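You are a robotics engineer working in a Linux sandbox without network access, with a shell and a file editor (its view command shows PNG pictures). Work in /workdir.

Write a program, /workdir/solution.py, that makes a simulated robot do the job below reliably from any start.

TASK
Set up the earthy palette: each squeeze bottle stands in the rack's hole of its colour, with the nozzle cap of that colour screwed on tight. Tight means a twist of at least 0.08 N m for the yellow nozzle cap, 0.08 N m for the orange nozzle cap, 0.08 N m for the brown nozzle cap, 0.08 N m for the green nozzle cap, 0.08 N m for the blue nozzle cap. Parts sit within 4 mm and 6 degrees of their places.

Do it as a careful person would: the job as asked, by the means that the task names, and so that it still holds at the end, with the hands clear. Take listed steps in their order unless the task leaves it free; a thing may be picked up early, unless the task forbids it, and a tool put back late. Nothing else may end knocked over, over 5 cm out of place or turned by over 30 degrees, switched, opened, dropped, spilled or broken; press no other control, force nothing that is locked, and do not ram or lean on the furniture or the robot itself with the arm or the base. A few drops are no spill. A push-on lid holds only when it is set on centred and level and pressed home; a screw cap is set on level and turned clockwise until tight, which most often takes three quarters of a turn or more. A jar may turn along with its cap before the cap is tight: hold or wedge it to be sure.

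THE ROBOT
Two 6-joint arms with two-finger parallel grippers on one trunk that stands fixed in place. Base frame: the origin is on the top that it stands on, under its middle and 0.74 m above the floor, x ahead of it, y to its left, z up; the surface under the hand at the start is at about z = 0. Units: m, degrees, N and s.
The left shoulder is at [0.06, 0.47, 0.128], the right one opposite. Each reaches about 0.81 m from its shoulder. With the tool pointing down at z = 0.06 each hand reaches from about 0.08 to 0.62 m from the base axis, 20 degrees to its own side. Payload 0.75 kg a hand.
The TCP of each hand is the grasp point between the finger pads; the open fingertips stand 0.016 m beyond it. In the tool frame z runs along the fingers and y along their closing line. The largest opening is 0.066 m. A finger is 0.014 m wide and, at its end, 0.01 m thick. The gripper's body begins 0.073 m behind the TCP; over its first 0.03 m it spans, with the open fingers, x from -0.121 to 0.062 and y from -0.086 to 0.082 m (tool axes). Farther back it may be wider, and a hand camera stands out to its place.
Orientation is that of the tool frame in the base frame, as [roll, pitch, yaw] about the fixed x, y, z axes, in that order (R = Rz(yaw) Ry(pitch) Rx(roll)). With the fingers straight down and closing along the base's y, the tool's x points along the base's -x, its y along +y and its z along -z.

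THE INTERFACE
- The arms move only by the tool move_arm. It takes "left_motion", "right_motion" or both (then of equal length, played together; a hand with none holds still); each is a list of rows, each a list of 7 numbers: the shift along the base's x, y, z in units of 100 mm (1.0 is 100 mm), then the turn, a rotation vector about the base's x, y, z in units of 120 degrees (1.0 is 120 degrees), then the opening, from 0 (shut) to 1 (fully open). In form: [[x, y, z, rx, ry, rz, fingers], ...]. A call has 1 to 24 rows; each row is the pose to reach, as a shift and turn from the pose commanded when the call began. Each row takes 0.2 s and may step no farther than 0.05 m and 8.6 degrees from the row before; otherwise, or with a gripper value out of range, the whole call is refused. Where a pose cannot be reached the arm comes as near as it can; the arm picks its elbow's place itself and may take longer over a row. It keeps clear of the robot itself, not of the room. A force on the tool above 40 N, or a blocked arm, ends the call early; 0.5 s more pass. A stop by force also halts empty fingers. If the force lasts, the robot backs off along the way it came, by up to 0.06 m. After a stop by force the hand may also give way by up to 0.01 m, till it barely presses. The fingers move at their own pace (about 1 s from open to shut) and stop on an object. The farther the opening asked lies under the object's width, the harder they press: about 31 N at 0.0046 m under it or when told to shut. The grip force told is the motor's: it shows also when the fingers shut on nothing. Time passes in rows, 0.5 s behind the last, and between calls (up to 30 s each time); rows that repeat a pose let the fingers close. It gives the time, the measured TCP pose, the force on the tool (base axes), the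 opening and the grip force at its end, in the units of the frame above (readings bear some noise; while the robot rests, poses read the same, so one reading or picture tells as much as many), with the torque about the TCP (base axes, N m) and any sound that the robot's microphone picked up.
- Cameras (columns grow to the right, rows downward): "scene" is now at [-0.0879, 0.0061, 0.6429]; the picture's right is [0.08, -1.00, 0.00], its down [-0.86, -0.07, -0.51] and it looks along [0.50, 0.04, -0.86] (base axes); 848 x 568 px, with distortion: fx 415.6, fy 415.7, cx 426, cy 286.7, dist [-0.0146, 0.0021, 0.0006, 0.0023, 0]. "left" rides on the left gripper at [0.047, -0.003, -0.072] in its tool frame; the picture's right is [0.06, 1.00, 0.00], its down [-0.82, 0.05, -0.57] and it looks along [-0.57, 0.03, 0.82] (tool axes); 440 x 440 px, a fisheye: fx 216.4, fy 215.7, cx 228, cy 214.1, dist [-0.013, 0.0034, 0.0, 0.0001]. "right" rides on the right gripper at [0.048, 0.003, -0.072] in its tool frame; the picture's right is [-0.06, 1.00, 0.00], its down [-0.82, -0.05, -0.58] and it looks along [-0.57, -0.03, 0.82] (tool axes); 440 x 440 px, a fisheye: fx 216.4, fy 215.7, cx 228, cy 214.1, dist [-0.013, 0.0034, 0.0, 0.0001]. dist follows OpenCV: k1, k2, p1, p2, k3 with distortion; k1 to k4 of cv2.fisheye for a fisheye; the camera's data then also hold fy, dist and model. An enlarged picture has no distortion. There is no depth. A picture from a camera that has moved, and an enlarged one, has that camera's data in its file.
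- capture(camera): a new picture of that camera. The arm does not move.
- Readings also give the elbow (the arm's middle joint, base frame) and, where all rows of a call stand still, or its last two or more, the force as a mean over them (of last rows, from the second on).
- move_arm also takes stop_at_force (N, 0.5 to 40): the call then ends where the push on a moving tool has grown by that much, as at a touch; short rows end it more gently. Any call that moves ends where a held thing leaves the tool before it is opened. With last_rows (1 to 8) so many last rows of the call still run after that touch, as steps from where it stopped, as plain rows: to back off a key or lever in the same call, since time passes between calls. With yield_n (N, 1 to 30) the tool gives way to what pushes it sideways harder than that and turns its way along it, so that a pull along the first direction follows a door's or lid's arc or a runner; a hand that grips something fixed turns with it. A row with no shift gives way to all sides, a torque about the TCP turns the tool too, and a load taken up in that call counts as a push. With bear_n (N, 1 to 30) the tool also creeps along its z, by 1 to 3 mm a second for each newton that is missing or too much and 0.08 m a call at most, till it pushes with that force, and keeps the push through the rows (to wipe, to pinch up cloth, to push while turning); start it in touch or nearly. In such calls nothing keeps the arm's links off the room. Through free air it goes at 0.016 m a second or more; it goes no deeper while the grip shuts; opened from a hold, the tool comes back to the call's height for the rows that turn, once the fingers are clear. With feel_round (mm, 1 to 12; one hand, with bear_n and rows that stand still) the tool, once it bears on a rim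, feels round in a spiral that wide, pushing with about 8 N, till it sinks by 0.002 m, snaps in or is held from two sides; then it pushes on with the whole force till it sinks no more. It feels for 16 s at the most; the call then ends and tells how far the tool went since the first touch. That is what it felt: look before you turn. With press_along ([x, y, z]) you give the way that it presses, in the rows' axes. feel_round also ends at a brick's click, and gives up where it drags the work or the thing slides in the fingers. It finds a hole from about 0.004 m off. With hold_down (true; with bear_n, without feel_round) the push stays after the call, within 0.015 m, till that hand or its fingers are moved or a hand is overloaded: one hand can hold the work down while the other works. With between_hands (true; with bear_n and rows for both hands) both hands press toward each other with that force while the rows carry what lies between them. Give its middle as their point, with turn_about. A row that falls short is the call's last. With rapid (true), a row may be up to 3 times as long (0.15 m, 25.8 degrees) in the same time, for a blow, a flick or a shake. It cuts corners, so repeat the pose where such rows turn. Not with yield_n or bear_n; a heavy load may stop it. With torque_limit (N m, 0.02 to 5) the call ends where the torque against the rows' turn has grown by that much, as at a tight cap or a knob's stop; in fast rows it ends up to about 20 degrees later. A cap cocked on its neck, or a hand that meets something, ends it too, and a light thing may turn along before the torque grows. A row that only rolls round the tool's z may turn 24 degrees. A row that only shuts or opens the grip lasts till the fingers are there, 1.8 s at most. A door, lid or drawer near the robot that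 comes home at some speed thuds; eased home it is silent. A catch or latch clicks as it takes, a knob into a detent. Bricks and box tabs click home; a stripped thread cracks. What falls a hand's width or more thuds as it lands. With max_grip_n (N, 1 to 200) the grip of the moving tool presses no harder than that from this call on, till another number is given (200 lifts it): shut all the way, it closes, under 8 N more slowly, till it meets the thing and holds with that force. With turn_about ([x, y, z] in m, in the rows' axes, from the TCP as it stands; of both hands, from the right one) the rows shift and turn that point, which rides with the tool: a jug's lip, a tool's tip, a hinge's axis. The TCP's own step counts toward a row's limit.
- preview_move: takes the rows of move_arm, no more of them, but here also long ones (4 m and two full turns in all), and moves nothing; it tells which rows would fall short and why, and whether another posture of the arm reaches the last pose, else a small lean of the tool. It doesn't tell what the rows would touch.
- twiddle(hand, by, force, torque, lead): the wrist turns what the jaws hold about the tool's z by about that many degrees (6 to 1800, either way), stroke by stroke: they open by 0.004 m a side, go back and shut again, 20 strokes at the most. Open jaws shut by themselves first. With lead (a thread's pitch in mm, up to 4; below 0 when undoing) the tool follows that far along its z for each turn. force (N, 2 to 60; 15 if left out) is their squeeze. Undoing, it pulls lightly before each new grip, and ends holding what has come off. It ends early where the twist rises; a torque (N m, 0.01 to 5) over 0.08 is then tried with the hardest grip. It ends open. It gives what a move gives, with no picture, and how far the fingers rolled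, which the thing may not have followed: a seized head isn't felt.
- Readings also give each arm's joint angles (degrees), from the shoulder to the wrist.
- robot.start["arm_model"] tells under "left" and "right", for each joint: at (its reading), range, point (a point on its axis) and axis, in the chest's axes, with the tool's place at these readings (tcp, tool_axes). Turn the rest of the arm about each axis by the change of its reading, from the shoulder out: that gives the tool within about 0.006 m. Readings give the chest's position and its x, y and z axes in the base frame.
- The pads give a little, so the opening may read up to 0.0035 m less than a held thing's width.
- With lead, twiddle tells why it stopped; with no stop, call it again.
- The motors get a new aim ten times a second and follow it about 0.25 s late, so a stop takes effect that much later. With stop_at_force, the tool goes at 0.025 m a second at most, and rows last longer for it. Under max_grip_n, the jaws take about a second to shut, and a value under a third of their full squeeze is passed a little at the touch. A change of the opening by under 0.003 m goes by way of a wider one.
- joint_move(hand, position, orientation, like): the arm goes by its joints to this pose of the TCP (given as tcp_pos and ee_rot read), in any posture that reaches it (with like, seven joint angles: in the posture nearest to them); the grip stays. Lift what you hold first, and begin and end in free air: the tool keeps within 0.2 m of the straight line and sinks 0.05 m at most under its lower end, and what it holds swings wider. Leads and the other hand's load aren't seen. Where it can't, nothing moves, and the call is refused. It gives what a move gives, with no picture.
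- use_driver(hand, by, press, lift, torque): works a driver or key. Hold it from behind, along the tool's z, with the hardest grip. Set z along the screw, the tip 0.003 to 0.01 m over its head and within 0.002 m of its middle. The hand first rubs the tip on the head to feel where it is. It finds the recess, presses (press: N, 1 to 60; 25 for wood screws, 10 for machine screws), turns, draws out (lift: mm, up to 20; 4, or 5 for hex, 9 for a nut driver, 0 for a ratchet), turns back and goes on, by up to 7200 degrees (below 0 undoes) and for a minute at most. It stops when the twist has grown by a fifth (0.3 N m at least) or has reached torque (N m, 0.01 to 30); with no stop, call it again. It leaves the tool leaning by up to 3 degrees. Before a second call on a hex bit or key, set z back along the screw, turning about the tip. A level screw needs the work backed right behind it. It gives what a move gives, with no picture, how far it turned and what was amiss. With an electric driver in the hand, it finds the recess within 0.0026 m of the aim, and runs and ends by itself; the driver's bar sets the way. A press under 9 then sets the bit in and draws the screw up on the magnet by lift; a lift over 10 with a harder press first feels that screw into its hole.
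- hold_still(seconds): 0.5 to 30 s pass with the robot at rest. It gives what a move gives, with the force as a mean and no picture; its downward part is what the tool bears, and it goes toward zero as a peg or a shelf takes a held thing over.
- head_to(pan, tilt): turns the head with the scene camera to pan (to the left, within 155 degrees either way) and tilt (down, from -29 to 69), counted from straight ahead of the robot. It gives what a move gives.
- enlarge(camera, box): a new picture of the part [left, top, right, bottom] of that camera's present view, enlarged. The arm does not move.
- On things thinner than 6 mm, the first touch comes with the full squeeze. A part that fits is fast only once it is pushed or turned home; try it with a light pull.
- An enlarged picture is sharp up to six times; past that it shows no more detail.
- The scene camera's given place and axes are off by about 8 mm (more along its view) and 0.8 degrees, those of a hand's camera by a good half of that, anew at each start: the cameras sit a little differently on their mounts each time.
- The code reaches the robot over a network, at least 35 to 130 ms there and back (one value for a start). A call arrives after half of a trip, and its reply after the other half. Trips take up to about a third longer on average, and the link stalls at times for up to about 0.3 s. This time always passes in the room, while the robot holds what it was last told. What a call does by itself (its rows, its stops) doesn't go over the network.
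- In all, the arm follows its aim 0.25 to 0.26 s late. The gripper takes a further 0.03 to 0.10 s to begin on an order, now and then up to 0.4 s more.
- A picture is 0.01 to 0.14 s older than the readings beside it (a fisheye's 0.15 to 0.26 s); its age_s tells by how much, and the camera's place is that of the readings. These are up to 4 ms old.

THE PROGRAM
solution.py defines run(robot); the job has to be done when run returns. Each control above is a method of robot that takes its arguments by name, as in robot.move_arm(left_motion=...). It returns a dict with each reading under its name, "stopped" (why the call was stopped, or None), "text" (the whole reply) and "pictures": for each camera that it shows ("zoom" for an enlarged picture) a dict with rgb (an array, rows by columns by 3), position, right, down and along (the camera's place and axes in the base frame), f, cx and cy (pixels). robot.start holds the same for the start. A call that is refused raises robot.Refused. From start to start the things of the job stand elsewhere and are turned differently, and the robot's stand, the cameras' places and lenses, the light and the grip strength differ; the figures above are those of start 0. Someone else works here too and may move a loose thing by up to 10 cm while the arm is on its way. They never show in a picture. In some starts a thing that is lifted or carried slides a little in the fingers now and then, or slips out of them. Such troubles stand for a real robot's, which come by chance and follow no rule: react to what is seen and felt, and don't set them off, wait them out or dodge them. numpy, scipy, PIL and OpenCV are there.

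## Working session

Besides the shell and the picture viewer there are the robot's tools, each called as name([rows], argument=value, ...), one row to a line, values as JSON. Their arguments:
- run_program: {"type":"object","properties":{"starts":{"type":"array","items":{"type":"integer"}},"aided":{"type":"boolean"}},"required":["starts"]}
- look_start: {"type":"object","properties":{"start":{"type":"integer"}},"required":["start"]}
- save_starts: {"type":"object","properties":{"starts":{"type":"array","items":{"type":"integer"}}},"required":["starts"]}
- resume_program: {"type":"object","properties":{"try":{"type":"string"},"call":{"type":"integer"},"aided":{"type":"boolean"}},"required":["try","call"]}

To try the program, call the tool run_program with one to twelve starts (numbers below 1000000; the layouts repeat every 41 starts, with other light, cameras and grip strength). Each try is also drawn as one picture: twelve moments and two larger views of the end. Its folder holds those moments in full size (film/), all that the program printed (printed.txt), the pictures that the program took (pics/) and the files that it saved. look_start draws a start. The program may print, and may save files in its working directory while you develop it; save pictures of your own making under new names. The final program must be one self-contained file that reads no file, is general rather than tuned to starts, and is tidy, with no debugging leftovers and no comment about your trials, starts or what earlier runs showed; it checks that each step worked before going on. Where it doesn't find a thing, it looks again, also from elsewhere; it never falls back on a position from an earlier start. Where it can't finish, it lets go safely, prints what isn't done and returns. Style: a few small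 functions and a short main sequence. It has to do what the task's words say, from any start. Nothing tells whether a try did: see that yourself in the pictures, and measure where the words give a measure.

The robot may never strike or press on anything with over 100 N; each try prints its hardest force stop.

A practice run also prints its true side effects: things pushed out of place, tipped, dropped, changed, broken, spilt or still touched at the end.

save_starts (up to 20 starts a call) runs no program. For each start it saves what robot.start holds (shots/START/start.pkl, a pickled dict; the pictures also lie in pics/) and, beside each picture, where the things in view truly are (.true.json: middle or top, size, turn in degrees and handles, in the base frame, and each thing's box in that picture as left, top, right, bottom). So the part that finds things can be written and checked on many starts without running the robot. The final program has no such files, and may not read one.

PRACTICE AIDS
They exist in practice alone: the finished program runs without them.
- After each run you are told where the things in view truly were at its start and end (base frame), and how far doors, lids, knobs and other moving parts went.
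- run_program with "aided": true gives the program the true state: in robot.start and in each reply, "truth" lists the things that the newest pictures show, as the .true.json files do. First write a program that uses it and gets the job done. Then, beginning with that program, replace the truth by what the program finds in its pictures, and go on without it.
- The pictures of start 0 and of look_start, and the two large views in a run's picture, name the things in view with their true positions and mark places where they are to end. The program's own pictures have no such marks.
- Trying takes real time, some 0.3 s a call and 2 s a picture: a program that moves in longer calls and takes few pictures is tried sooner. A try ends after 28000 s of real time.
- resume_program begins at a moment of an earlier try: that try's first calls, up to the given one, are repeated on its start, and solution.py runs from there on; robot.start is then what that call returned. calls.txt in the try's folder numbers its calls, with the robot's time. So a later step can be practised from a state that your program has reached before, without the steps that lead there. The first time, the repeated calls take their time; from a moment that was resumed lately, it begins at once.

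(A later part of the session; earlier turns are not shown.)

```bash
cd /workdir/dev; cat p6.py p7.py
```

```text
# ---------------------------------------------------------------- finding the things

def erase_known(cell, view, without=None):
    """Blank out the colours of what is known to be there."""
    mast = np.vstack([circle(0.06)[:, :3], circle(0.04, -0.04, z=0.3)[:, :3]])
    rack = carry(cell.rack @ shift(z=np.array([0, -RACK[2]])), rectangle(*RACK[:2] + 0.003)[:, :3]).reshape(-1, 3)
    for points in (rack, carry(cell.leaflet, LEAFLET_OUTLINE[:, :3]), mast):
        view.erase(points)
    for thing, pose in cell.things().items():
        if thing != without:
            view.erase(carry(pose, np.vstack([circle(radius + 0.003, z=height)[:, :3] for height, radius in thing.shape.profile])))


def grounded(cell, shape, pose, eye):
    """The pose moved along the line of sight until the thing rests on the board, or else on the table."""
    rise = middle_of(shape, resting(shape, np.zeros(3), 0, tilt_of(pose)))[2]
    on_board = slid_to_height(shape, pose, eye, BOARD[2] + rise)
    return on_board if cell.floor_at(middle_of(shape, on_board)) else slid_to_height(shape, pose, eye, rise)


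def locate(cell, view, thing, point, reach):
    """The pose in which a loose thing rests near a point, or None if the picture does not show it there."""
    shape, eye = thing.shape, place(view.pose)
    erase_known(cell, view, thing)
    view.block(cell.thing_balls(thing))
    last_yaw = heading(cell.loose.get(thing, np.eye(4))[:3, 2])
    yaws, leans = (np.r_[0, values] for values in grid(last_yaw + np.arange(0, 360, 10), shape.rests[1:]))
    poses = shift(*point) @ turn(Z, yaws) @ turn(Y, leans) @ shift(z=-shape.length / 2)
    matches = match_colour(view, thing, np.array([grounded(cell, shape, pose, eye) for pose in poses]), reach)
    best = {(round(tilt_of(pose)), pose[:3, 2] @ matches[0][2][:3, 2] > 0): rank for rank, (_, _, pose) in reversed(list(enumerate(matches)))}
    fits = [(fit_thing(view, thing, grounded(cell, shape, pose, eye), (0.004, 0.004, 0.002, 1.5, 1.5, 10)), merit / matches[0][0])
            for merit, cover, pose in (matches[rank] for rank in {0, 1, *best.values()}) if cover > 0.1 and merit > 0.6 * matches[0][0]]
    fit, _ = max(fits, key=lambda pair: pair[0].share + pair[1] / 2, default=(None, 0))
    if fit is None or fit.share < 0.42:
        return None
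    lean = tilt_of(fit.pose) * (tilt_of(fit.pose) > 20)
    yaw = heading(fit.pose[:3, 2]) * (lean > 0)
    return shift(*middle_of(shape, fit.pose)) @ turn(Z, yaw) @ turn(Y, lean) @ shift(z=-shape.length / 2)


def still_there(view, thing, pose):
    """Whether a picture shows a thing's colour just where it is thought to be."""
    _, cover, match = match_colour(view, thing, pose[None], 0.015)[0]
    return cover > 0.2 and norm(place(match) - place(pose)) < 0.006


def patches(cell, view, thing):
    """Points over the table behind which a picture shows most of a thing's colour."""
    plane, window = shift(0.3, 0, 0.03), round(thing.shape.radius / 0.0015)
    flat = cv2.blur(flatten(view, view.shows(COLOURS.index(thing.colour)), plane, 0.75, 0.003), (window, window))
    y, x = 0.003 * (np.indices(flat.shape) - len(flat) // 2)
    points = carry(plane, np.dstack([x, y, 0 * x]))
    flat *= ((points[..., :2] > cell.table[0]) & (points[..., :2] < cell.table[1])).all(-1)
    for _ in range(3):
        _, peak, _, spot = cv2.minMaxLoc(flat)
        if peak > 0.2:
            yield points[spot[::-1]]
        cv2.circle(flat, spot, 2 * window, 0, -1)


def search(cell, camera, thing):
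    """Look for a loose thing in a camera's last picture."""
    erase_known(cell, camera.view, thing)
    for point in patches(cell, camera.view, thing):
        pose = locate(cell, camera.close_up(point) if camera is cell.head else camera.view, thing, point, 0.7 * thing.shape.length)
        if pose is not None:
            cell.loose[thing] = pose
            return True
    return False


def shows_in_place(cell, view, thing):
    """Whether a picture shows a bottle in its hole or a cap on its bottle."""
    view.block(cell.thing_balls(thing))
    fit = fit_thing(view, thing, cell.goal(thing), (0.002, 0.002, 0.002, 1, 1, 1))
    cover = match_colour(view, thing, fit.pose[None], 0.002)[0][1]
    return fit.share > 0.3 and cover > 0.2 and norm(place(fit.pose) - place(cell.goal(thing))) < 0.007


def track_rack(cell, view):
    """Follow the rack if it has been shifted."""
    view.block(cell.thing_balls())
    fit = fit_outline(view, RACK_OUTLINE, cell.rack, FLAT, (4, 2, 1.5))
    if fit.share < 0.5:
        fit = max(fit, find_rack(view, cell.rack, 0.13, np.arange(-45, 46, 2.5), FLAT), key=lambda one: one.share)
    if fit.share > 0.35:
        cell.rack = fit.pose


def survey(cell):
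    """With the arms parked, check on every thing, and look for those that are not where they were."""
    view = cell.head.look()
    view.in_front = cell.robot_balls()
    track_rack(cell, view)
    covers = {}
    for thing, pose in cell.things().items():
        _, cover, match = match_colour(view, thing, pose[None], 0.015)[0]
        if cover < 0.25 or norm(place(match) - place(pose)) > 0.006:
            covers[thing] = cover
    for thing, cover in covers.items():
        if cover < -0.1 and view.sees(middle_of(thing.shape, cell.things()[thing])[None])[0]:
            cell.forget(thing)
    for thing in THINGS:
        if thing in cell.missing() or thing in covers and thing in cell.loose:
            search(cell, cell.head, thing)
    for thing in cell.missing():
        if shows_in_place(cell, cell.head.close_up(place(cell.goal(thing))), thing):
            cell.placed.add(thing)


def sweep(cell):
    """Look for missing things with the hands' cameras, from above the whole table."""
    for arm in cell.arms:
        for x, y, yaw in ((0.4, 0.32, 0), (0.4, 0.14, -45), (0.22, 0.14, -45), (0.22, 0.14, -150), (0.4, 0.32, 130)):
            joints = joints_for(arm.side, hand_pose(np.array([x, y * SIDES[arm.side], 0.24]), yaw * SIDES[arm.side]))
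            if cell.missing() and allowed(joints) and clearance(cell, arm, joints[None], hand_balls(WIDEST))[0] > 0.02:
                travel(cell, arm, joints)
                arm.look()
                for thing in cell.missing():
                    search(cell, arm, thing)
        park(cell, arm)


# ---------------------------------------------------------------- planning

HOVER = 0.07
ANGLES = np.arange(-150, 151, 10)  # between the fingers and the axis of what they hold
Grasps = namedtuple("Grasps", "cost tool opening")  # arrays over arms and ANGLES
Move = namedtuple("Move", "cost thing arm grasp release target final")


def clearance(cell, arm, joints, hand, things=None):
    """For each posture, the least gap to all else.

    Everything but the fingers counts as 12 mm thicker. Table and board are known so well that gaps to them count fourfold.
    """
    balls = arm_balls(arm.side, joints, hand)
    upper, first = len(UPPER_BALLS), len(UPPER_BALLS) + len(FORE_BALLS)
    centres, radii = balls[..., :3], balls[..., 3] + 0.012 * (np.arange(balls.shape[1]) < first + FINGERS.start)
    others = np.vstack([cell.robot_balls(arm), cell.thing_balls() if things is None else things])
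    gaps = np.array([(cdist(row, others[:, :3]) - others[:, 3]).min(1) for row in centres])
    gaps = np.min([gaps] + [box_gap(box, centres) for box in cell.boxes()], 0)
    own = norm(centres[:, first:, None] - centres[:, None, :upper], axis=-1) - radii[:, None, :upper]
    gaps[:, first:] = np.minimum(gaps[:, first:], own.min(-1))
    floor = np.minimum(centres[..., 2], box_gap(slab(cell.board, BOARD), centres))
    return np.minimum(gaps - radii, 4 * (floor - radii)).min(1)


def gap_at(cell, arm, tool, things=None):
    """The clearance of the hand, as open as it is, at one pose; far below zero if that is out of reach."""
    joints = joints_for(arm.side, tool)
    return clearance(cell, arm, joints[None], hand_balls(arm.width), things)[0] if np.isfinite(joints).all() else -1.0


def hand_and_load(arm):
    hand = hand_balls(max(arm.width, arm.opening))
    return np.vstack([hand, moved_balls(arm.hold, thing_balls(arm.held.shape))]) if arm.held else hand


def detours(side, joints):
    """A posture, and others with the tool raised and drawn in or pushed out."""
    tool = tool_at(side, joints)
    lift, out = grid((0.03, 0.08, 0.14), (0, -0.07, 0.07, 0.14))
    offsets = np.outer(lift, UP) + np.outer(out, turn(Z, joints[0])[:3, 0])
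    others = np.clip(joints_for(side, within_reach(side, shift(*offsets.T) @ tool)), *LIMITS)
    return np.vstack([joints, others[np.abs(others - joints).max(1) < 70]])


def find_route(cell, arm, start, goal, hand):
    """The shortest way between postures that keeps well clear, else the clearest; None if all of them touch."""
    routes = [np.array([start, one, two, goal]) for one in detours(arm.side, start) for two in detours(arm.side, goal)]
    routes.sort(key=lambda route: norm(np.diff(route, axis=0)[:, :3], axis=1).sum())
    best, least = None, -0.02
    for route in routes:
        path = filled(route, 2.5)
        gaps = clearance(cell, arm, path, hand)
        gone = np.r_[0, np.cumsum(norm(np.diff(place(tool_at(arm.side, path)), axis=0), axis=1))]
        spare = (gaps - np.minimum(np.minimum(gaps[0] + 0.1 * gone, gaps[-1] + 0.1 * (gone[-1] - gone)), 0.025)).min()
        if spare > least and gaps.min() > min(gaps[0], gaps[-1], 0.005) - 0.003:
            best, least = route, spare
        if least > -0.002:
            break
    return best


def travel(cell, arm, goal):
    route = find_route(cell, arm, arm.joints, goal, hand_and_load(arm))
    if route is None:
        raise Setback(f"there is no free way for the {arm.side} arm")
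    arm.follow(route[1:], 0.7, 1.0)


def park(cell, arm):
    if np.abs(arm.joints - parked(arm.side)).max() > 6:
        travel(cell, arm, parked(arm.side))


def strain(joints):
    """A cost for postures near the ends of the joints' ranges, above all for a stretched elbow."""
    stretch = np.maximum(52 - joints[..., 2], 0) / 12
    return (((joints - LIMITS.mean(0)) / (LIMITS[1] - LIMITS.mean(0))) ** 4).sum(-1) + stretch ** 2


def rate_grasps(cell, thing, pose, angles=ANGLES, pitch=12, ahead=False):
    """For each arm and angle, the best way to have a thing between the fingers at a pose and to come from above."""
    shape = thing.shape
    things = np.vstack([cell.thing_balls(thing, ahead), moved_balls(pose, thing_balls(shape))])
    size = (len(cell.arms), len(ANGLES))
    grasps = Grasps(np.full(size, np.inf), np.zeros(size + (4, 4)), np.zeros(size))
    angle, spin = grid(angles, np.arange(0, 360, pitch))
    tools = pose @ hand_pose(shape.pinch * UP, spin, angle)
    tilts, slopes = 180 - tilt_of(tools), np.abs(tools[:, 2, 1])
    for index, arm in enumerate(cell.arms):
        joints = joints_for(arm.side, within_reach(arm.side, above(tools, HOVER * np.linspace(0, 1, 3)[:, None])))
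        usable = allowed(joints).all(0) & allowed(joints_for(arm.side, above(tools, shape.overlap + 0.005)))
        usable &= (slopes < 0.45) & (tilts < 65)
        for opening in (2 * shape.radius + 0.024, 2 * shape.radius + 0.01) if usable.any() else ():
            gaps = clearance(cell, arm, joints[:, usable].reshape(-1, 6), hand_balls(opening), things).reshape(3, -1).min(0)
            costs = 1 + (np.maximum(0.011 - gaps, 0) / 0.004) ** 2 + (tilts[usable] / 45) ** 2 + strain(joints[:, usable]).max(0)
            costs += 3 * slopes[usable] + 3 * (cdist(joints[1, usable], cell.mishaps, "chebyshev") < 14).sum(1)
            for which, gap, cost in zip(np.flatnonzero(usable), gaps, costs):
                slot = index, np.searchsorted(ANGLES, angle[which])
                if gap > -0.003 and cost < grasps.cost[slot]:
                    grasps.cost[slot], grasps.tool[slot], grasps.opening[slot] = cost, tools[which], opening
            usable[usable] = gaps < 0.005
            if not usable.any():
                break
    return grasps


def tipping_back(grasps):
    """The grasps for setting down a cap, which may lean by 20 degrees: it drops back on to its foot."""
    steps = np.arange(3)[:, None]
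    sources = np.arange(len(ANGLES)) - np.sign(ANGLES) * np.minimum(steps, np.abs(ANGLES) // 10)
    costs = grasps.cost[:, sources] + 1.5 * steps
    chosen = np.arange(len(costs))[:, None], sources[costs.argmin(1), np.arange(len(ANGLES))]
    return Grasps(costs.min(1), grasps.tool[chosen], grasps.opening[chosen])


def free_spots(cell, thing, room):
    """Level places, well spread, with some room round them."""
    x, y = grid(np.arange(0.1, 0.52, 0.015), np.arange(-0.42, 0.43, 0.015))
    points = np.c_[x, y, 0 * x + 0.035]
    balls = np.vstack([cell.robot_balls(), cell.thing_balls(thing)])
    gaps = np.min([(cdist(points, balls[:, :3]) - balls[:, 3]).min(1)] + [box_gap(box, points) for box in cell.boxes()], 0)
    usable = (gaps > room + 0.025) & (np.abs(cell.board_gap(points)) > room + 0.008)
    points[:, 2] = cell.floor_at(points)
    spots = []
    for point in points[usable][np.argsort(0.2 * np.abs(y[usable]) - np.minimum(gaps[usable], room + 0.05))]:
        if all(norm(point - spot) > 0.045 + 0.2 * abs(point[1]) for spot in spots):
            spots.append(point)
    return spots


def plan_move(cell, thing, stages):
    """The first move of the cheapest way to bring a thing to its place by way of so many stops; None if there is none.

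    At a stop it is stood up, so that it can be gripped anew, or with two stops also laid down turned round.
    """
    shape, holder = thing.shape, [arm for arm in cell.arms if arm.held == thing]
    stops = [cell.goal(thing)]
    if stages > 0:
        stops += [resting(shape, spot, 0, 0) for spot in free_spots(cell, thing, shape.radius)]
    if stages > 1:
        stops += [resting(shape, spot, yaw, lean) for spot in free_spots(cell, thing, shape.length / 2)[:10]
                  for yaw in range(0, 360, 45) for lean in shape.rests[1:]]
    takes = [rate_grasps(cell, thing, stops[0], ANGLES if shape is BOTTLE else [0])]
    takes += [rate_grasps(cell, thing, stop, pitch=30, ahead=shape is CAP) for stop in stops[1:]]
    leaves = [tipping_back(take) if shape is CAP and stop is not stops[0] and tilt_of(stop) < 1 else take
              for stop, take in zip(stops, takes)]
    take, leave = (np.array([grasps.cost for grasps in part]) for part in (takes, leaves))
    remaining = np.r_[0, np.full(len(stops) - 1, np.inf)]
    for _ in range(stages):
        remaining[1:] = (take[1:] + (leave + remaining[:, None, None]).min(0)).min((1, 2))
    if holder or shape is CAP and Thing(thing.colour, BOTTLE) not in cell.placed:
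        remaining = np.r_[np.inf, np.minimum(remaining[1:], 100)]
    first = holding(cell, holder[0]) if holder else rate_grasps(cell, thing, cell.loose[thing])
    totals = first.cost + leave + remaining[:, None, None]
    stop, *slot = np.unravel_index(totals.argmin(), totals.shape)
    grasp, release = (Grasps(*(part[tuple(slot)] for part in grasps)) for grasps in (first, leaves[stop]))
    move = Move(totals.min(), thing, cell.arms[slot[0]], grasp, release, stops[stop], stop == 0)
    return move if np.isfinite(move.cost) else None


def holding(cell, arm):
    """The grasp that an arm already has, as the only one there is."""
    cost = np.full((len(cell.arms), len(ANGLES)), np.inf)
    angle = np.degrees(np.arctan2(arm.hold[0, 2], -arm.hold[2, 2]))
    cost[cell.arms.index(arm), np.abs(ANGLES - angle).argmin()] = 0
    return Grasps(cost, cost, cost)


def hemmed_in(cell, cap):
    """Whether a loose cap would be hard to get at, and harder than now, with all bottles in the rack."""
    later = rate_grasps(cell, cap, cell.loose[cap], ahead=True).cost.min()
    return later > 8 and later > rate_grasps(cell, cap, cell.loose[cap]).cost.min() + 3


def next_move(cell, things):
    """The easiest move that brings one of the things nearer to its place, or None."""
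    best = None
    for stages, good_enough in enumerate((9, 24, np.inf)):
        for thing in things:
            move = plan_move(cell, thing, stages)
            if move and (best is None or move.cost < best.cost):
                best = move
            if stages and best and best.cost < good_enough:
                break
        if best and best.cost < good_enough:
            break
    return best
```

```bash
cd /workdir/dev; cat p8.py p9.py harness.py build.py
```

```text
# ---------------------------------------------------------------- handling

def hover_over(cell, arm, tool):
    """Go to above a tool pose and take a picture from there."""
    travel(cell, arm, joints_for(arm.side, within_reach(arm.side, above(tool, HOVER))))
    return arm.look()


def descend(arm, tool, height, tolerance):
    """Come straight down to some height over a tool pose."""
    arm.settle(above(tool, HOVER - 0.01), 0.003)
    arm.settle(above(tool, height), tolerance)


def rise(arm):
    arm.line(above(arm.tool, HOVER), learning=0.0)


def clamp(arm, thing):
    """Shut the fingers, and check that the thing is between them."""
    arm.grip(0)
    if abs(arm.width - 2 * thing.shape.radius + 0.001) > 0.003:
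        raise Setback(f"the fingers did not close on the {thing.colour} {thing.shape.name}")


def admitted(cell, arm, thing, tool):
    """The grasp, or one like it that the robot admits: rolled round the thing, slid along it, shallower or tighter."""
    pose = cell.loose[thing]
    roll, slide, back = grid((0, -6, 6, -12, 12, -18, 18), np.array([0, -0.11, 0.11]) * thing.shape.length, (0, 0.003))
    tools = pose @ shift(z=slide) @ turn(Z, roll) @ inv(pose) @ tool @ shift(z=-back)
    for opening in (arm.opening, 2 * thing.shape.radius + 0.006):
        if opening != arm.opening:
            arm.grip(opening)
        for tool, joints in zip(tools, joints_for(arm.side, above(tools, -0.002))):
            if np.isfinite(joints).all() and gap_at(cell, arm, tool, cell.thing_balls(thing)) > -0.006 and arm.admits(joints):
                return tool
    raise Setback(f"there is no room to grip the {thing.colour} {thing.shape.name}")


def pick(cell, move):
    """Look at a loose thing from close by, grip it and lift it."""
    arm, thing, expected = move.arm, move.thing, cell.loose[move.thing]
    arm.opening = move.grasp.opening
    view = hover_over(cell, arm, move.grasp.tool)
    pose = locate(cell, view, thing, middle_of(thing.shape, expected), 0.025)
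    if pose is None and not still_there(view, thing, expected):
        cell.forget(thing)
        search(cell, arm, thing)
        raise Setback(f"the {thing.colour} {thing.shape.name} is no longer there")
    cell.loose[thing] = pose = expected if pose is None else pose
    change = step_between(expected, pose)
    if norm(change[:3]) > 0.015 or norm(change[3:]) > 15:
        raise Setback(f"the {thing.colour} {thing.shape.name} lies otherwise than expected")
    tool = admitted(cell, arm, thing, pose @ inv(expected) @ move.grasp.tool)
    descend(arm, tool, 0, 0.0015)
    clamp(arm, thing)
    cell.forget(thing)
    arm.held, arm.hold = thing, inv(tool) @ pose
    rise(arm)


def check_hold(arm, view):
    """Measure how the held thing sits between the fingers, where it may have slid or swung; False if that is not seen."""
    thing, tool = arm.held, arm.tool
    if arm.width < 2 * thing.shape.radius - 0.005:
        raise Setback(f"the {thing.colour} {thing.shape.name} has left the fingers")
    slide, swing = grid((0, -0.006, 0.006, 0.013, 0.02), (0, -6, 6, -12, 12, -20, 20, -30, 30))
    swings = tool @ shift(z=PINCH + slide) @ turn(Y, swing) @ shift(z=-PINCH) @ arm.hold
    guesses = [*(shift(z=-np.array([0, 0.004, 0.008])) @ tool @ arm.hold), match_colour(view, thing, swings, 0.012)[0][2]]
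    fits = [fit_thing(view, thing, pose, (0.004, 0.001, 0.004, 1, 5, 1), tool) for pose in guesses]
    fit = fits[np.argmax([fit.share + bonus for fit, bonus in zip(fits, (0.06, 0.04, 0.03, 0))])]
    if fit.share > 0.3:
        arm.hold = inv(tool) @ fit.pose
    view.in_front = np.vstack([view.in_front, moved_balls(tool @ arm.hold, thing_balls(thing.shape))])
    return fit.share > 0.3


def aligned(cell, arm, target, planned):
    """The tool pose nearest to a planned one that brings the held thing to a target."""
    axis = np.cross((planned @ arm.hold)[:3, 2], target[:3, 2])
    tool = nudge(np.r_[0, 0, 0, unit(axis) * np.degrees(np.arcsin(norm(axis)))]) @ planned
    tool = shift(*(place(target) - place(tool @ arm.hold))) @ tool
    if gap_at(cell, arm, tool) < -0.006:
        raise Setback(f"the {arm.held.colour} {arm.held.shape.name} cannot be put down as it is held")
    return tool


def let_go(arm, opening):
    arm.grip(opening)
    arm.held = None
    rise(arm)


def set_down(cell, move):
    """Put the held thing down on a free spot."""
    arm, thing, tool = move.arm, move.thing, move.release.tool
    check_hold(arm, hover_over(cell, arm, tool))
    if thing.shape is BOTTLE:
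        tool = aligned(cell, arm, move.target, tool)
    middle, lean = middle_of(thing.shape, tool @ arm.hold), tilt_of(tool @ arm.hold)
    spot = middle_of(thing.shape, move.target) * [1, 1, 0] + UP * cell.floor_at(place(move.target))
    tool = shift(*(middle_of(thing.shape, resting(thing.shape, spot, 0, lean)) - middle)) @ tool
    descend(arm, tool, 0.008, 0.002)
    arm.line(shift(z=-0.001) @ tool, 0.15, 0.0)
    cell.loose[thing] = move.target
    let_go(arm, move.release.opening)


def sink(arm, tool, target):
    """Lower a part from just over its place, each step only if the one before met no resistance; True if it went in."""
    overlap = arm.held.shape.overlap
    for depth in (0.004, 0.008, overlap + 0.001):
        arm.line(shift(z=overlap - depth) @ tool, 0.2, 0.0)
        if place(arm.tool)[2] - place(tool)[2] > overlap - depth + 0.0026 + depth / 10:
            check_hold(arm, arm.look())
            return place(arm.tool @ arm.hold)[2] - place(target)[2] < 0.4 * overlap
    return True


def neck_of(cell, view, thing):
    """Where a cap sits when it is slipped over its bottle's neck, as a picture shows that."""
    bottle = Thing(thing.colour, BOTTLE)
    view.block(cell.thing_balls(bottle))
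    fit = fit_thing(view, bottle, cell.goal(bottle), (0.0015, 0.0015, 0.0003, 1.5, 1.5, 1))
    if fit.share < 0.35:
        raise Setback(f"the {thing.colour} bottle is not seen in its hole")
    return shift(*place(fit.pose @ shift(z=BOTTLE.length - CAP.overlap)))


def fit_in(cell, move):
    """Put the held bottle into its hole, or slip the held cap over its bottle's neck."""
    arm, thing, shape = move.arm, move.thing, move.thing.shape
    for attempt in range(4):
        view = hover_over(cell, arm, move.release.tool @ shift(-0.012))
        if not check_hold(arm, view):
            raise Setback(f"the {thing.colour} {shape.name} does not sit well in the fingers")
        track_rack(cell, view)
        if norm(place(cell.goal(thing)) - place(move.target)) > 0.012:
            raise Setback("the rack has been moved")
        target = cell.goal(thing) if shape is BOTTLE else neck_of(cell, view, thing)
        arm.settle(shift(z=HOVER - 0.01) @ aligned(cell, arm, target, move.release.tool), 0.003)
        for x, y in [(0, 0), *circle(0.002 if shape is BOTTLE else 0.001, count=3)[:, :2] * (-1) ** attempt]:
            tool = shift(x, y) @ aligned(cell, arm, target, move.release.tool)
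            arm.settle(shift(z=shape.overlap + 0.005) @ tool, 0.001)
            if sink(arm, tool, target):
                cell.placed.add(thing)
                return let_go(arm, move.release.opening)
            arm.line(shift(z=shape.overlap + 0.018) @ tool, learning=0.0)
    raise Setback(f"the {thing.colour} {shape.name} did not go into its place")


# ---------------------------------------------------------------- screwing on

CAP_OPENING, TIGHT = 0.042, 0.14  # the twist that is aimed at leaves a margin for the wrist's own friction


def plan_strokes(cell, cap):
    """The arm that can best turn a cap, its tool pose at the start of a stroke and the length of a stroke."""
    options, twists = [], np.arange(-160, 161, 10)
    for arm in cell.arms:
        joints = np.tile(joints_for(arm.side, hand_pose(place(cell.goal(cap)) + CAP.pinch * UP, 0)), (len(twists), 1))
        joints[:, 5] = twists
        if allowed(joints[0]):
            free = clearance(cell, arm, joints, hand_balls(CAP_OPENING), cell.thing_balls(cap)) > 0.003
            for run in np.split(np.arange(len(twists)), np.flatnonzero(np.diff(free)) + 1):
                if free[run[0]] and len(run) > 3:
                    stroke = np.ptp(twists[run])
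                    options.append((stroke - 30 * strain(joints[len(twists) // 2]), arm, tool_at(arm.side, joints[run[0]]), stroke))
    if not options:
        raise Setback(f"no hand has room to turn the {cap.colour} cap")
    return max(options, key=lambda option: option[0])[1:]


def stroke(arm, turned, room, force):
    """Turn a cap clockwise while bearing on it; gives how far it has turned in all, and whether it is tight."""
    start, twists = arm.joints, [0, 0, 0]
    try:
        arm.press(force)
        while room > 0 and np.mean(twists[-3:]) < TIGHT:
            angle = min(room, max(FULL_THREAD - 20 - turned, 20))
            arm.spin(angle)
            turned, room = turned + angle, room - angle
            twists.append(arm.twist)
    except Setback:
        arm.follow(np.r_[start[:5], arm.joints[5]], 0.2, 0.0)  # the arm may have backed off with the bottle
        raise
    arm.press(0)
    return turned, np.mean(twists[-3:]) >= TIGHT


def tighten(cell, cap):
    """Screw a cap down; bearing on it keeps the bottle from turning along until the twist is well over what is asked."""
    arm, tool, room = plan_strokes(cell, cap)
    arm.opening = CAP_OPENING
    view = hover_over(cell, arm, tool)
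    if not shows_in_place(cell, view, cap):
        cell.forget(cap)
        raise Setback(f"the {cap.colour} cap is not on its bottle")
    seen = fit_thing(view, cap, cell.goal(cap), (0.002, 0.002, 0.0003, 1, 1, 1)).pose
    tool = shift(*(place(seen) - place(cell.goal(cap)))[:2]) @ tool
    descend(arm, tool, 0, 0.001)
    turned, tight = 0, False
    while not tight and turned < 2.5 * FULL_THREAD:
        if turned:
            arm.spin(-room)
            arm.settle(shift(z=-THREAD * min(turned / FULL_THREAD, 1)) @ tool, 0.001)
        clamp(arm, cap)
        turned, tight = stroke(arm, turned, room, np.interp(turned / FULL_THREAD, (0.5, 0.85, 1.3, 2), (15, 20, 25, 29)))
        arm.grip(CAP_OPENING)
    rise(arm)
    if not tight:
        raise Setback(f"the {cap.colour} cap did not get tight")
    cell.tight.add(cap)


# ---------------------------------------------------------------- the job

def recover(cell):
    """After a setback: open a hand that holds nothing, lift it clear and park both arms."""
    for arm in cell.arms:
        if arm.held and arm.width < 2 * arm.held.shape.radius - 0.005:
            arm.held = None
        if np.abs(arm.joints - parked(arm.side)).max() > 6:
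            cell.mishaps = np.vstack([cell.mishaps, arm.joints])
            if not arm.held and arm.opening == 0:
                arm.grip(min(arm.width + 0.015, WIDEST))
            if place(arm.tool)[2] < 0.2:
                rise(arm)
            park(cell, arm)
    for arm in cell.arms:
        arm.anchor()


def take_stock(cell):
    """Park the arms and bring what is known of the things up to date."""
    if cell.holes is None:
        calibrate(cell)
    for arm in cell.arms:
        park(cell, arm)
    survey(cell)
    if cell.missing() and not cell.held() and cell.sweeps < 3:
        cell.sweeps += 1
        sweep(cell)


def choose_move(cell):
    """Bottles go before caps, but for caps that the bottles would hem in."""
    if cell.held():
        return next_move(cell, cell.held())
    bottles, caps = ([thing for thing in cell.loose if thing.shape is shape] for shape in (BOTTLE, CAP))
    return (next_move(cell, [cap for cap in caps if bottles and hemmed_in(cell, cap)]) or next_move(cell, bottles)
            or next_move(cell, [cap for cap in caps if Thing(cap.colour, BOTTLE) in cell.placed]))


def next_step(cell):
    """Do the next thing that the job needs; False if there is nothing more that can be done."""
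    slack = [thing for thing in THINGS if thing.shape is CAP and thing in cell.placed - cell.tight]
    if slack and not cell.held():
        tighten(cell, slack[0])
        return True
    move = choose_move(cell)
    if move is None:
        return False
    if not cell.held():
        pick(cell, move)
    (fit_in if move.final else set_down)(cell, move)
    return True


def put_away(cell, arm):
    """Lower what a hand is left holding until it touches what lies below, and let go."""
    if arm.held:
        load = moved_balls(arm.tool @ arm.hold, thing_balls(arm.held.shape))
        with suppress(Setback):
            arm.line(shift(z=-np.min(load[:, 2] - load[:, 3] - cell.floor_at(load[:, :3]))) @ arm.tool, 0.15, 0.0)
        with suppress(Setback):
            let_go(arm, min(arm.width + 0.015, WIDEST))


def run(robot):
    cell, setbacks, upset = Cell(robot), 0, False
    for _ in range(80):
        try:
            if upset:
                recover(cell)
            upset = False
            if setbacks > 20 and not cell.held():
                break
            take_stock(cell)
            if not next_step(cell):
                break
        except (Setback, robot.Refused) as setback:
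            print("Setback:", setback)
            setbacks, upset = setbacks + 1, True
    for arm in cell.arms:
        put_away(cell, arm)
    undone = [thing for thing in THINGS if thing not in (cell.tight if thing.shape is CAP else cell.placed)]
    print("Not done: " + ", ".join(f"{thing.colour} {thing.shape.name}" for thing in undone) if undone else "Done.")


# ================================================================ HARNESS (development only)
import traceback, pickle
np.set_printoptions(precision=1, suppress=True, linewidth=200)
H = {"truth": {}, "clock": 0, "file": None, "cell": None}


def log(*a):
    print("%4.0f" % H["clock"], *a, file=H["file"], flush=True)


def tname(t):
    return f"{t.colour} {'squeeze bottle' if t.shape is BOTTLE else 'nozzle cap'}"


def short(t):
    return t.colour[:2] + t.shape.name[0].upper()


def terr(t, pose):
    tr = H["truth"].get(tname(t))
    if tr is None or pose is None:
        return "-"
    return f"{(carry(H.get('frame', np.eye(4)), middle_of(t.shape, pose)[None])[0] - tr['centre']) * 1000} tilt {tilt_of(pose):.0f}/{tr['tilt']}"


def rack_err(pose):
    t = H["truth"].get("paint bottle rack")
    return "-" if t is None else step_between(shift(*t["centre"][:2], 0.048) @ turn(Z, t["yaw"]), pose) * [1e3, 1e3, 1e3, 1, 1, 1]


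class Spy:
    def __init__(self, robot):
        self.robot, self.start, self.Refused = robot, robot.start, robot.Refused
        self.take(robot.start)

    def take(self, reply):
        H["clock"], H["reply"] = reply.get("clock", H["clock"]), reply
        H["fresh"] = {t["name"] for t in reply.get("truth") or []}
        for t in reply.get("truth") or []:
            H["truth"][t["name"]] = t
        if "sound" in reply["text"].lower() or "heard" in reply["text"].lower():
            log("SOUND", [l for l in reply["text"].split("\n") if "sound" in l.lower() or "heard" in l.lower()])
        if "out of reach" in reply["text"].lower():
            log("SHORT", [l[:200] for l in reply["text"].split("\n") if "short" in l.lower()])
        return reply

    def __getattr__(self, name):
        H["calls"] = H.get("calls", 0) + 1

        def call(**kw):
            reply = self.take(getattr(self.robot, name)(**kw))
            for side in SIDES:
                if side + "_motion" in kw and name == "move_arm":
                    print(H["calls"], "%.1f" % H["clock"], side[0], len(kw[side + "_motion"]), np.array(reply[side + "_tcp_pos"]) * 1000, "q", np.delete(reply[side + "_joint angles"], 2),
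                          "F", reply[side + "_contact_force"], "T", reply[side + "_ft_torque"], "w %.1f" % (1000 * reply[side + "_grip_width"]), (reply["stopped"] or "")[:90], file=H["trace"], flush=True)
            return reply
        return call


def wrap(name, after=None, before=None, owner=None):
    space = globals()
    inner = getattr(owner, name) if owner else space[name]

    def outer(*a, **k):
        if before:
            before(*a, **k)
        r = inner(*a, **k)
        if after:
            after(r, *a, **k)
        return r
    setattr(owner, name, outer) if owner else space.__setitem__(name, outer)


def keep(view, **more):
    H["kept"] = H.get("kept", 0) + 1
    data = dict(view.__dict__, **more)
    data["rgb"] = data["rgb"].astype(np.uint8)
    for k in ("tones", "paints", "light"):
        data.pop(k, None)
    data["truth"] = dict(H["truth"])
    pickle.dump(data, open("v%03d.pkl" % H["kept"], "wb"))
    return "v%03d" % H["kept"]


def cell_state(cell):
    return dict(rack=cell.rack, board=cell.board, leaflet=cell.leaflet, table=cell.table, loose={short(t): p for t, p in cell.loose.items()},
                placed=[short(t) for t in cell.placed], tight=[short(t) for t in cell.tight])


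def after_cal(r, cell):
    log("  sightings", H["cal"], "holes ok", np.allclose(list(cell.holes.values()), HOLES_X))
    for c in [cell.head, *cell.arms]:
        log("  cal", c.name, c.errors * np.where(c.DOUBT < 0.1, 1000, 1), c.grey)
    t = H["truth"].get("paint bottle rack")
    if t:
        H["frame"] = shift(*(np.array([*t["centre"][:2], 0.048]) - place(cell.rack)))
    lf, bd = H["truth"].get("palette leaflet"), H["truth"].get("bottle work board")
    log("  rack", rack_err(cell.rack), "board", bd and (place(cell.board) - bd["centre"]) * 1000, "leaflet", lf and (place(cell.leaflet) - lf["centre"]) * 1000, "table", cell.table.ravel() * 1000)


def on_sink(r, arm, tool, target):
    t = arm.held
    tr, tb = H["truth"].get(tname(t)), H["truth"].get(tname(Thing(t.colour, BOTTLE)))
    rel = "" if tr is None or t.shape is BOTTLE else f"true rel {(np.array(tr['centre']) - tb['centre']) * 1000} tilts {tr['tilt']} {tb['tilt']}"
    log("   sink", r, (place(arm.tool) - place(tool)) * 1000, rel)


def on_glide(r, arm, commands, speed):
    import sys
    up = sys._getframe(2).f_locals
    if "route" in up:
        pickle.dump(dict(side=arm.side, t=H["clock"], route=up["route"], lag=up["lag"], learning=up["learning"], sag=arm.sag.copy(), command=arm.command, reading=arm.reading, held=arm.held and short(arm.held)), H["moves"])
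        H["moves"].flush()


wrap("glide", on_glide, owner=Arm)
wrap("calibrate", after_cal)
wrap("find_rack", lambda r, view, *a: log("  find_rack %.2f" % r.share, rack_err(r.pose)))
wrap("adjust", lambda r, cell, s: (H.update(cal=H.get("cal", "") + " %.2f:%.1f" % (s[-1][2].share, r.max())), keep(s[-1][1])))
wrap("locate", lambda r, cell, view, thing, point, reach: log("  locate", short(thing), terr(thing, r) if r is not None else "NONE", keep(view, what=short(thing), point=point, reach=reach, cell=cell_state(cell))))
wrap("next_move", lambda m, cell, things: m and log("MOVE", short(m.thing), m.arm.side, "cost %.1f" % m.cost, "home" if m.final else place(m.target) * 1000, "lean %.0f" % tilt_of(m.target), "tilts", np.array([-1 if cell.held() else 180 - tilt_of(m.grasp.tool), 180 - tilt_of(m.release.tool)]), "real %.0f" % (time.time() - H["t0"])))
wrap("check_hold", lambda r, arm, view: log("   hold", terr(arm.held, arm.tool @ arm.hold), "pinch", place(arm.hold @ shift(z=arm.held.shape.pinch)) * 1000, arm.hold[:3, 2] * 57.3, r, keep(view, what=short(arm.held), tool=arm.tool, hold=arm.hold, prior=H["prior"], in_front=H["front"], cell=cell_state(H["cell"]))), before=lambda arm, view: H.update(prior=arm.hold, front=view.in_front))
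wrap("neck_of", lambda r, cell, view, t: log("   neck", terr(Thing(t.colour, BOTTLE), r @ shift(z=CAP.overlap - BOTTLE.length)), "off hole", (place(r) - place(cell.goal(t))) * 1000, "rack", rack_err(cell.rack)))
wrap("sink", on_sink)
wrap("shows_in_place", lambda r, cell, view, t: log("   in place", short(t), r, keep(view, what=short(t), cell=cell_state(cell))))
wrap("spin", lambda r, arm, angle: angle > 0 and log("    spin %.0f tz %.2f" % (angle, arm.twist), H["reply"][arm.side + "_contact_force"], H["truth"].get(tname(H["cap"]), {}).get("centre"), rel_yaw(H["cap"])), owner=Arm)
def rel_yaw(cap):
    a, b = (H["truth"].get(tname(t), {}).get("yaw") for t in (cap, Thing(cap.colour, BOTTLE)))
    return None if a is None or b is None else (b - a) % 360
wrap("tighten", lambda r, cell, cap: log("TIGHT", short(cap), "rel", rel_yaw(cap)), before=lambda cell, cap: (H.update(cap=cap), log("TIGHTEN", short(cap), "rel", rel_yaw(cap))))
wrap("admitted", lambda r, cell, arm, t, tool: (abs(r - tool).max() > 1e-6 or arm.opening < 2 * t.shape.radius + 0.007) and log("   admitted", step_between(tool, r) * [1e3, 1e3, 1e3, 1, 1, 1], arm.opening))
def on_setback(self, text):
    log("SETBACK", text[:250])
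    H["setbacks"] = H.get("setbacks", 0) + 1
    if H["setbacks"] > MAX_SETBACKS:
        raise RuntimeError("too many setbacks")


MAX_SETBACKS = 7
wrap("__init__", before=on_setback, owner=Setback)
wrap("recover", before=lambda cell: log("RECOVER"))
wrap("sweep", before=lambda cell: log("SWEEP", [short(t) for t in cell.missing()]))
wrap("__init__", lambda r, cell, robot: H.update(cell=cell), owner=Cell)
job = run


def run(robot):
    H["file"], H["trace"], H["t0"] = open("log.txt", "w"), open("trace.txt", "w"), time.time()
    H["moves"] = open("moves.bin", "wb")
    try:
        job(Spy(robot))
    except Exception:
        log(traceback.format_exc())
        print("CRASH", traceback.format_exc().strip().split("\n")[-1][:100])
    log("END real %.0f cpu %.0f calls %d" % (time.time() - H["t0"], time.process_time(), H["calls"]))
import glob,sys
s=''.join(open(f).read() for f in sorted(glob.glob('/workdir/dev/p[0-9].py'))).rstrip()+'\n'
open('/workdir/dev/main.py','w').write(s)
if len(sys.argv)>1: open('/workdir/solution.py','w').write(s+(open('/workdir/dev/harness.py').read() if sys.argv[1]=='dev' else ''))
```

```bash
cd /workdir/runs; grep -n "in place\|SETBACK\|TIGHT\|MOVE\|RECOVER" 037_start58/log.txt | tail -32; echo; grep -n "SETBACK" 037_start*/log.txt | grep -v start58 | cut -c1-220
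```

```text
74: 540 TIGHT blC rel 170.0
75: 544 MOVE yeC right cost 4.5 [190.   0.  14.] lean 0 tilts [0. 0.] real 852
78: 577 MOVE yeC left cost 2.3 home lean 0 tilts [0. 0.] real 892
83: 611 TIGHTEN yeC rel 327.0
84: 616    in place yeC False v054
85: 616 SETBACK the yellow cap is not on its bottle
86: 616 RECOVER
88: 624 MOVE yeC left cost 4.1 home lean 0 tilts [0. 0.] real 948
90: 630 SETBACK the yellow cap is no longer there
91: 630 RECOVER
93: 637 MOVE yeC left cost 4.3 home lean 0 tilts [0. 0.] real 965
95: 644 SETBACK the yellow cap is no longer there
96: 644 RECOVER
98: 651 MOVE yeC left cost 7.5 home lean 0 tilts [0. 0.] real 982
100: 657 SETBACK the yellow cap is no longer there
101: 657 RECOVER
103: 664 MOVE orC right cost 6.8 [190.  60.  14.] lean 0 tilts [30. 30.] real 1005
106: 713 MOVE orC left cost 2.4 home lean 0 tilts [0. 0.] real 1052
111: 748 TIGHTEN orC rel 77.0
112: 754    in place orC True v066
119: 806 TIGHT orC rel 69.0
120: 809 MOVE yeC left cost 9.5 [295. 270.  14.] lean 0 tilts [31.6 40. ] real 1172
122: 829 SETBACK the yellow cap is no longer there
123: 829 RECOVER
125: 841 MOVE yeC left cost 12.4 [295. 270.  14.] lean 0 tilts [31.1 40. ] real 1215
127: 865 SETBACK the yellow cap is no longer there
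128: 865 RECOVER
130: 876 MOVE yeC left cost 13.7 [295. 270.  14.] lean 0 tilts [42.7 40. ] real 1263
132: 897 SETBACK the yellow cap is no longer there
133: 897 RECOVER
135: 909 MOVE yeC left cost 17.2 [295. 270.  14.] lean 0 tilts [42.6 40. ] real 1302
137: 931 SETBACK the yellow cap is no longer there

037_start0/log.txt:34: 274 SETBACK the left arm was stopped: stopped in row 2 (left hand): the force on the tool passed its limit at 40 N (the readings are from after the stop); the commanded pose is now the measured one
037_start0/log.txt:36: 277 SETBACK the left arm was stopped: stopped in row 1 (left hand): the force on the tool passed its limit at 40 N (the readings are from after the stop); the commanded pose is now the measured one
037_start0/log.txt:38: 278 SETBACK the left arm was stopped: stopped in row 4 (left hand): the force on the tool passed its limit at 40 N (the readings are from after the stop); the commanded pose is now the measured one
037_start0/log.txt:40: 279 SETBACK the left arm was stopped: stopped in row 4 (left hand): the force on the tool passed its limit at 40 N (the readings are from after the stop); the commanded pose is now the measured one
037_start0/log.txt:81: 534 SETBACK the brown cap is no longer there
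037_start16/log.txt:56: 421 SETBACK the orange bottle does not sit well in the fingers
037_start3/log.txt:33: 288 SETBACK the left arm was stopped: stopped in row 3 (left hand): the held thing left the tool; the commanded pose is now the measured one
037_start3/log.txt:38: 313 SETBACK the left arm was stopped: stopped in row 6 (left hand): the held thing left the tool; the commanded pose is now the measured one
```

```bash
cd /workdir/dev; cat sv3.py; cat bench.py; cat t31.py; cat util.py | head -60
```

```text
from fake import *
import sys,main
ft=main.fit_thing; last=[]
def f(*a):
    r=ft(*a); last.append(r); return r
main.fit_thing=f
def show(f,W=400):
    v=loadview(f); c=cell_from(v.cell); th=unshort(v.what); last.clear()
    if hasattr(v,'hold'): P=v.tool@v.hold
    elif hasattr(v,'point'): c.loose.pop(th,None); main.locate(c,v,th,v.point,v.reach); P=max(last,key=lambda r:r.share).pose if last else shift(*v.point)
    else: main.shows_in_place(c,v,th); P=last[-1].pose
    o=moved_outline(P,round_outline(th.shape,place(inv(P)@v.pose))); s=v.sees(o[:,:3]); middle=middle_of(th.shape,P)
    mm=norm(v.project(middle+np.eye(3)/1000)-v.project(middle[None]))/np.sqrt(2); reach=max(.8*mm,2)
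    px,nr,fo=find_edges(v,v.light,o,reach); u=v.project(o[:,:3]); good=fo&(abs(((u-px)*nr).sum(1))<reach/2)
    z=int(W/(np.ptp(u,axis=0).max()*1.25))+1
    im=draw(v,o[s&good],o[s&~good],o[~s],z=z,gamma=.7); m=((u.min(0)+u.max(0))/2*z).astype(int); h=int(np.ptp(u,axis=0).max()*z*.75)
    im=cv2.resize(im[max(0,m[1]-h):m[1]+h,max(0,m[0]-h):m[0]+h],(W,W),interpolation=cv2.INTER_AREA)
    cv2.putText(im,'%s %s %.2f'%(f[14:-4].replace('start',''),v.what,good[s].mean()),(4,14),0,.45,(255,255,255),1); return im
ims=[]
for a in sys.argv[1:]:
    if '_' in a: d='/workdir/runs/'+a.replace('_','_start')
    else: ims.append(show(f'{d}/v{int(a):03d}.pkl'))
n=4 if len(ims)>6 else 3
while len(ims)%n: ims.append(0*ims[0])
cv2.imwrite('/workdir/pics/a.png',np.vstack([np.hstack(ims[i:i+n]) for i in range(0,len(ims),n)]))
from fake import *
import sys,main,os
ft=main.fit_thing; last=[]
def f(*a):
    r=ft(*a); last.append(r.share); return r
main.fit_thing=f
rows=[]; t0=time.time()
for d in sorted(sum((glob.glob('/workdir/runs/'+a+'*') for a in sys.argv[1:]),[])):
    for p in sorted(glob.glob(d+'/v*.pkl')):
        v=loadview(p)
        if not hasattr(v,'point'): continue
        c=cell_from(v.cell); th=unshort(v.what); c.loose.pop(th,None)
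        t=v.truth.get(f"{th.colour} {'squeeze bottle' if th.shape is BOTTLE else 'nozzle cap'}")
        if t is None: continue
        tc=np.array(t['centre']); ray=unit(v.point-place(v.pose)); off=norm(np.cross(tc-place(v.pose),ray))
        last.clear(); P=main.locate(c,v,th,v.point,v.reach); name=p[14:-4]+' '+v.what+(' H' if v.fisheye else ' z' if v.size[0]==440 else ' S')
        fr=np.array(v.truth['paint bottle rack']['centre'])*[1,1,0]-place(c.rack)*[1,1,0]
        if P is None:
            rows.append(('miss' if off<v.reach+.005 else 'none',name,max(last,default=0),off*1000))
        else:
            e=norm(middle_of(th.shape,P)+fr-tc)*1000; rows.append(('ok' if e<12 and abs(tilt_of(P)-t['tilt'])<10 else 'WRONG',name,max(last),e))
for k in ('ok','none'): print(k,sum(r[0]==k for r in rows),np.percentile([r[2] for r in rows if r[0]==k] or [0],[0,2,10,50,90,100]))
for r in rows:
    if r[0] in('miss','WRONG') or r[0]=='ok' and r[2]<.55 or r[0]=='none' and r[2]>.4: print(r[0],r[1],'%.2f %.0f'%r[2:])
print('%.2f s each'%((time.time()-t0)/len(rows)))
import glob,re,numpy as np,sys
np.set_printoptions(precision=2,suppress=True,linewidth=220)
num=r'-?[\d.]+'
for d in sorted(sum([glob.glob('/workdir/runs/%s_*'%r) for r in sys.argv[1:]],[])):
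    rows=[]
    for l in open(d+'/trace.txt'):
        m=re.match(r'(\d+) ([\d.]+) (\w) (\d+) \[(.*?)\] q \[(.*?)\] F \[(.*?)\] T \[(.*?)\] w ([\d.]+)',l)
        rows.append((m[3],np.array(m[6].split(),float),np.array(m[7].split(','),float),np.array(m[8].split(','),float),float(m[9]),float(m[5].split()[2])))
    back={'l':[],'r':[]}; run={'l':[],'r':[]}; seq=[]; out=[]
    for a,b in zip(rows,rows[1:]):
        if a[0]!=b[0]: continue
        dq=(b[1]-a[1])*(1 if b[0]=='r' else -1)
        if abs(dq[:5]).max()<1.5 and 110<b[5]<150:
            if dq[5]<-100 and b[4]>35: back[b[0]].append(b[3][2])
            elif dq[5]>100: run[b[0]].append(b[3][2])
            elif 15<dq[5]<25: seq.append((b[3][2],b[2][2]))
        if b[5]>160 and seq: s=np.array(seq); out.append('%s%d:%.2f/%.2f@%.0f'%(a[0],len(s),s[1:,0].mean(),s[-3:,0].mean(),s[:,1].mean())); seq=[]
    print(d[14:].replace('_start',':'),' '.join('%s back %.3f±%.2f run %.3f±%.2f'%(k,np.mean(back[k]),np.std(back[k]),np.mean(run[k]),np.std(run[k])) for k in 'lr' if back[k]),'|',' '.join(out))
import json,glob,pickle,time,cv2,numpy as np
from main import *
from mont import mont
np.set_printoptions(precision=2,suppress=True,linewidth=200)
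def shot(n):
    T={}
    for f in glob.glob(f'/workdir/shots/{n}/pics/*.true.json'):
        for t in json.load(open(f))['things']: T[t['name']]=t
    return pickle.load(open(f'/workdir/shots/{n}/start.pkl','rb')),T
def loadpic(f):
    p=json.load(open(f+'.json')); p['rgb']=cv2.imread(f+'.png')[...,::-1].copy(); return p
def draw(v,*pts,z=1,gamma=1):
    im=cv2.resize((255*(v.rgb[...,::-1]/255)**gamma).astype(np.uint8),None,fx=z,fy=z,interpolation=cv2.INTER_CUBIC)
    for P,c in zip(pts,[(255,255,0),(255,0,255),(0,255,0),(0,0,255)]*9):
        for q in (v.project(P[:,:3]) if P.shape[1]>2 else P):
            if np.isfinite(q).all() and abs(q).max()<5000: cv2.circle(im,(int(round((q[0]+.5)*z-.5)),int(round((q[1]+.5)*z-.5))),1,c,-1)
    return im
def true_top(t): return shift(*t['centre'][:2],t['centre'][2]+t['size'][2]/2)@turn(Z,t['yaw'])
```

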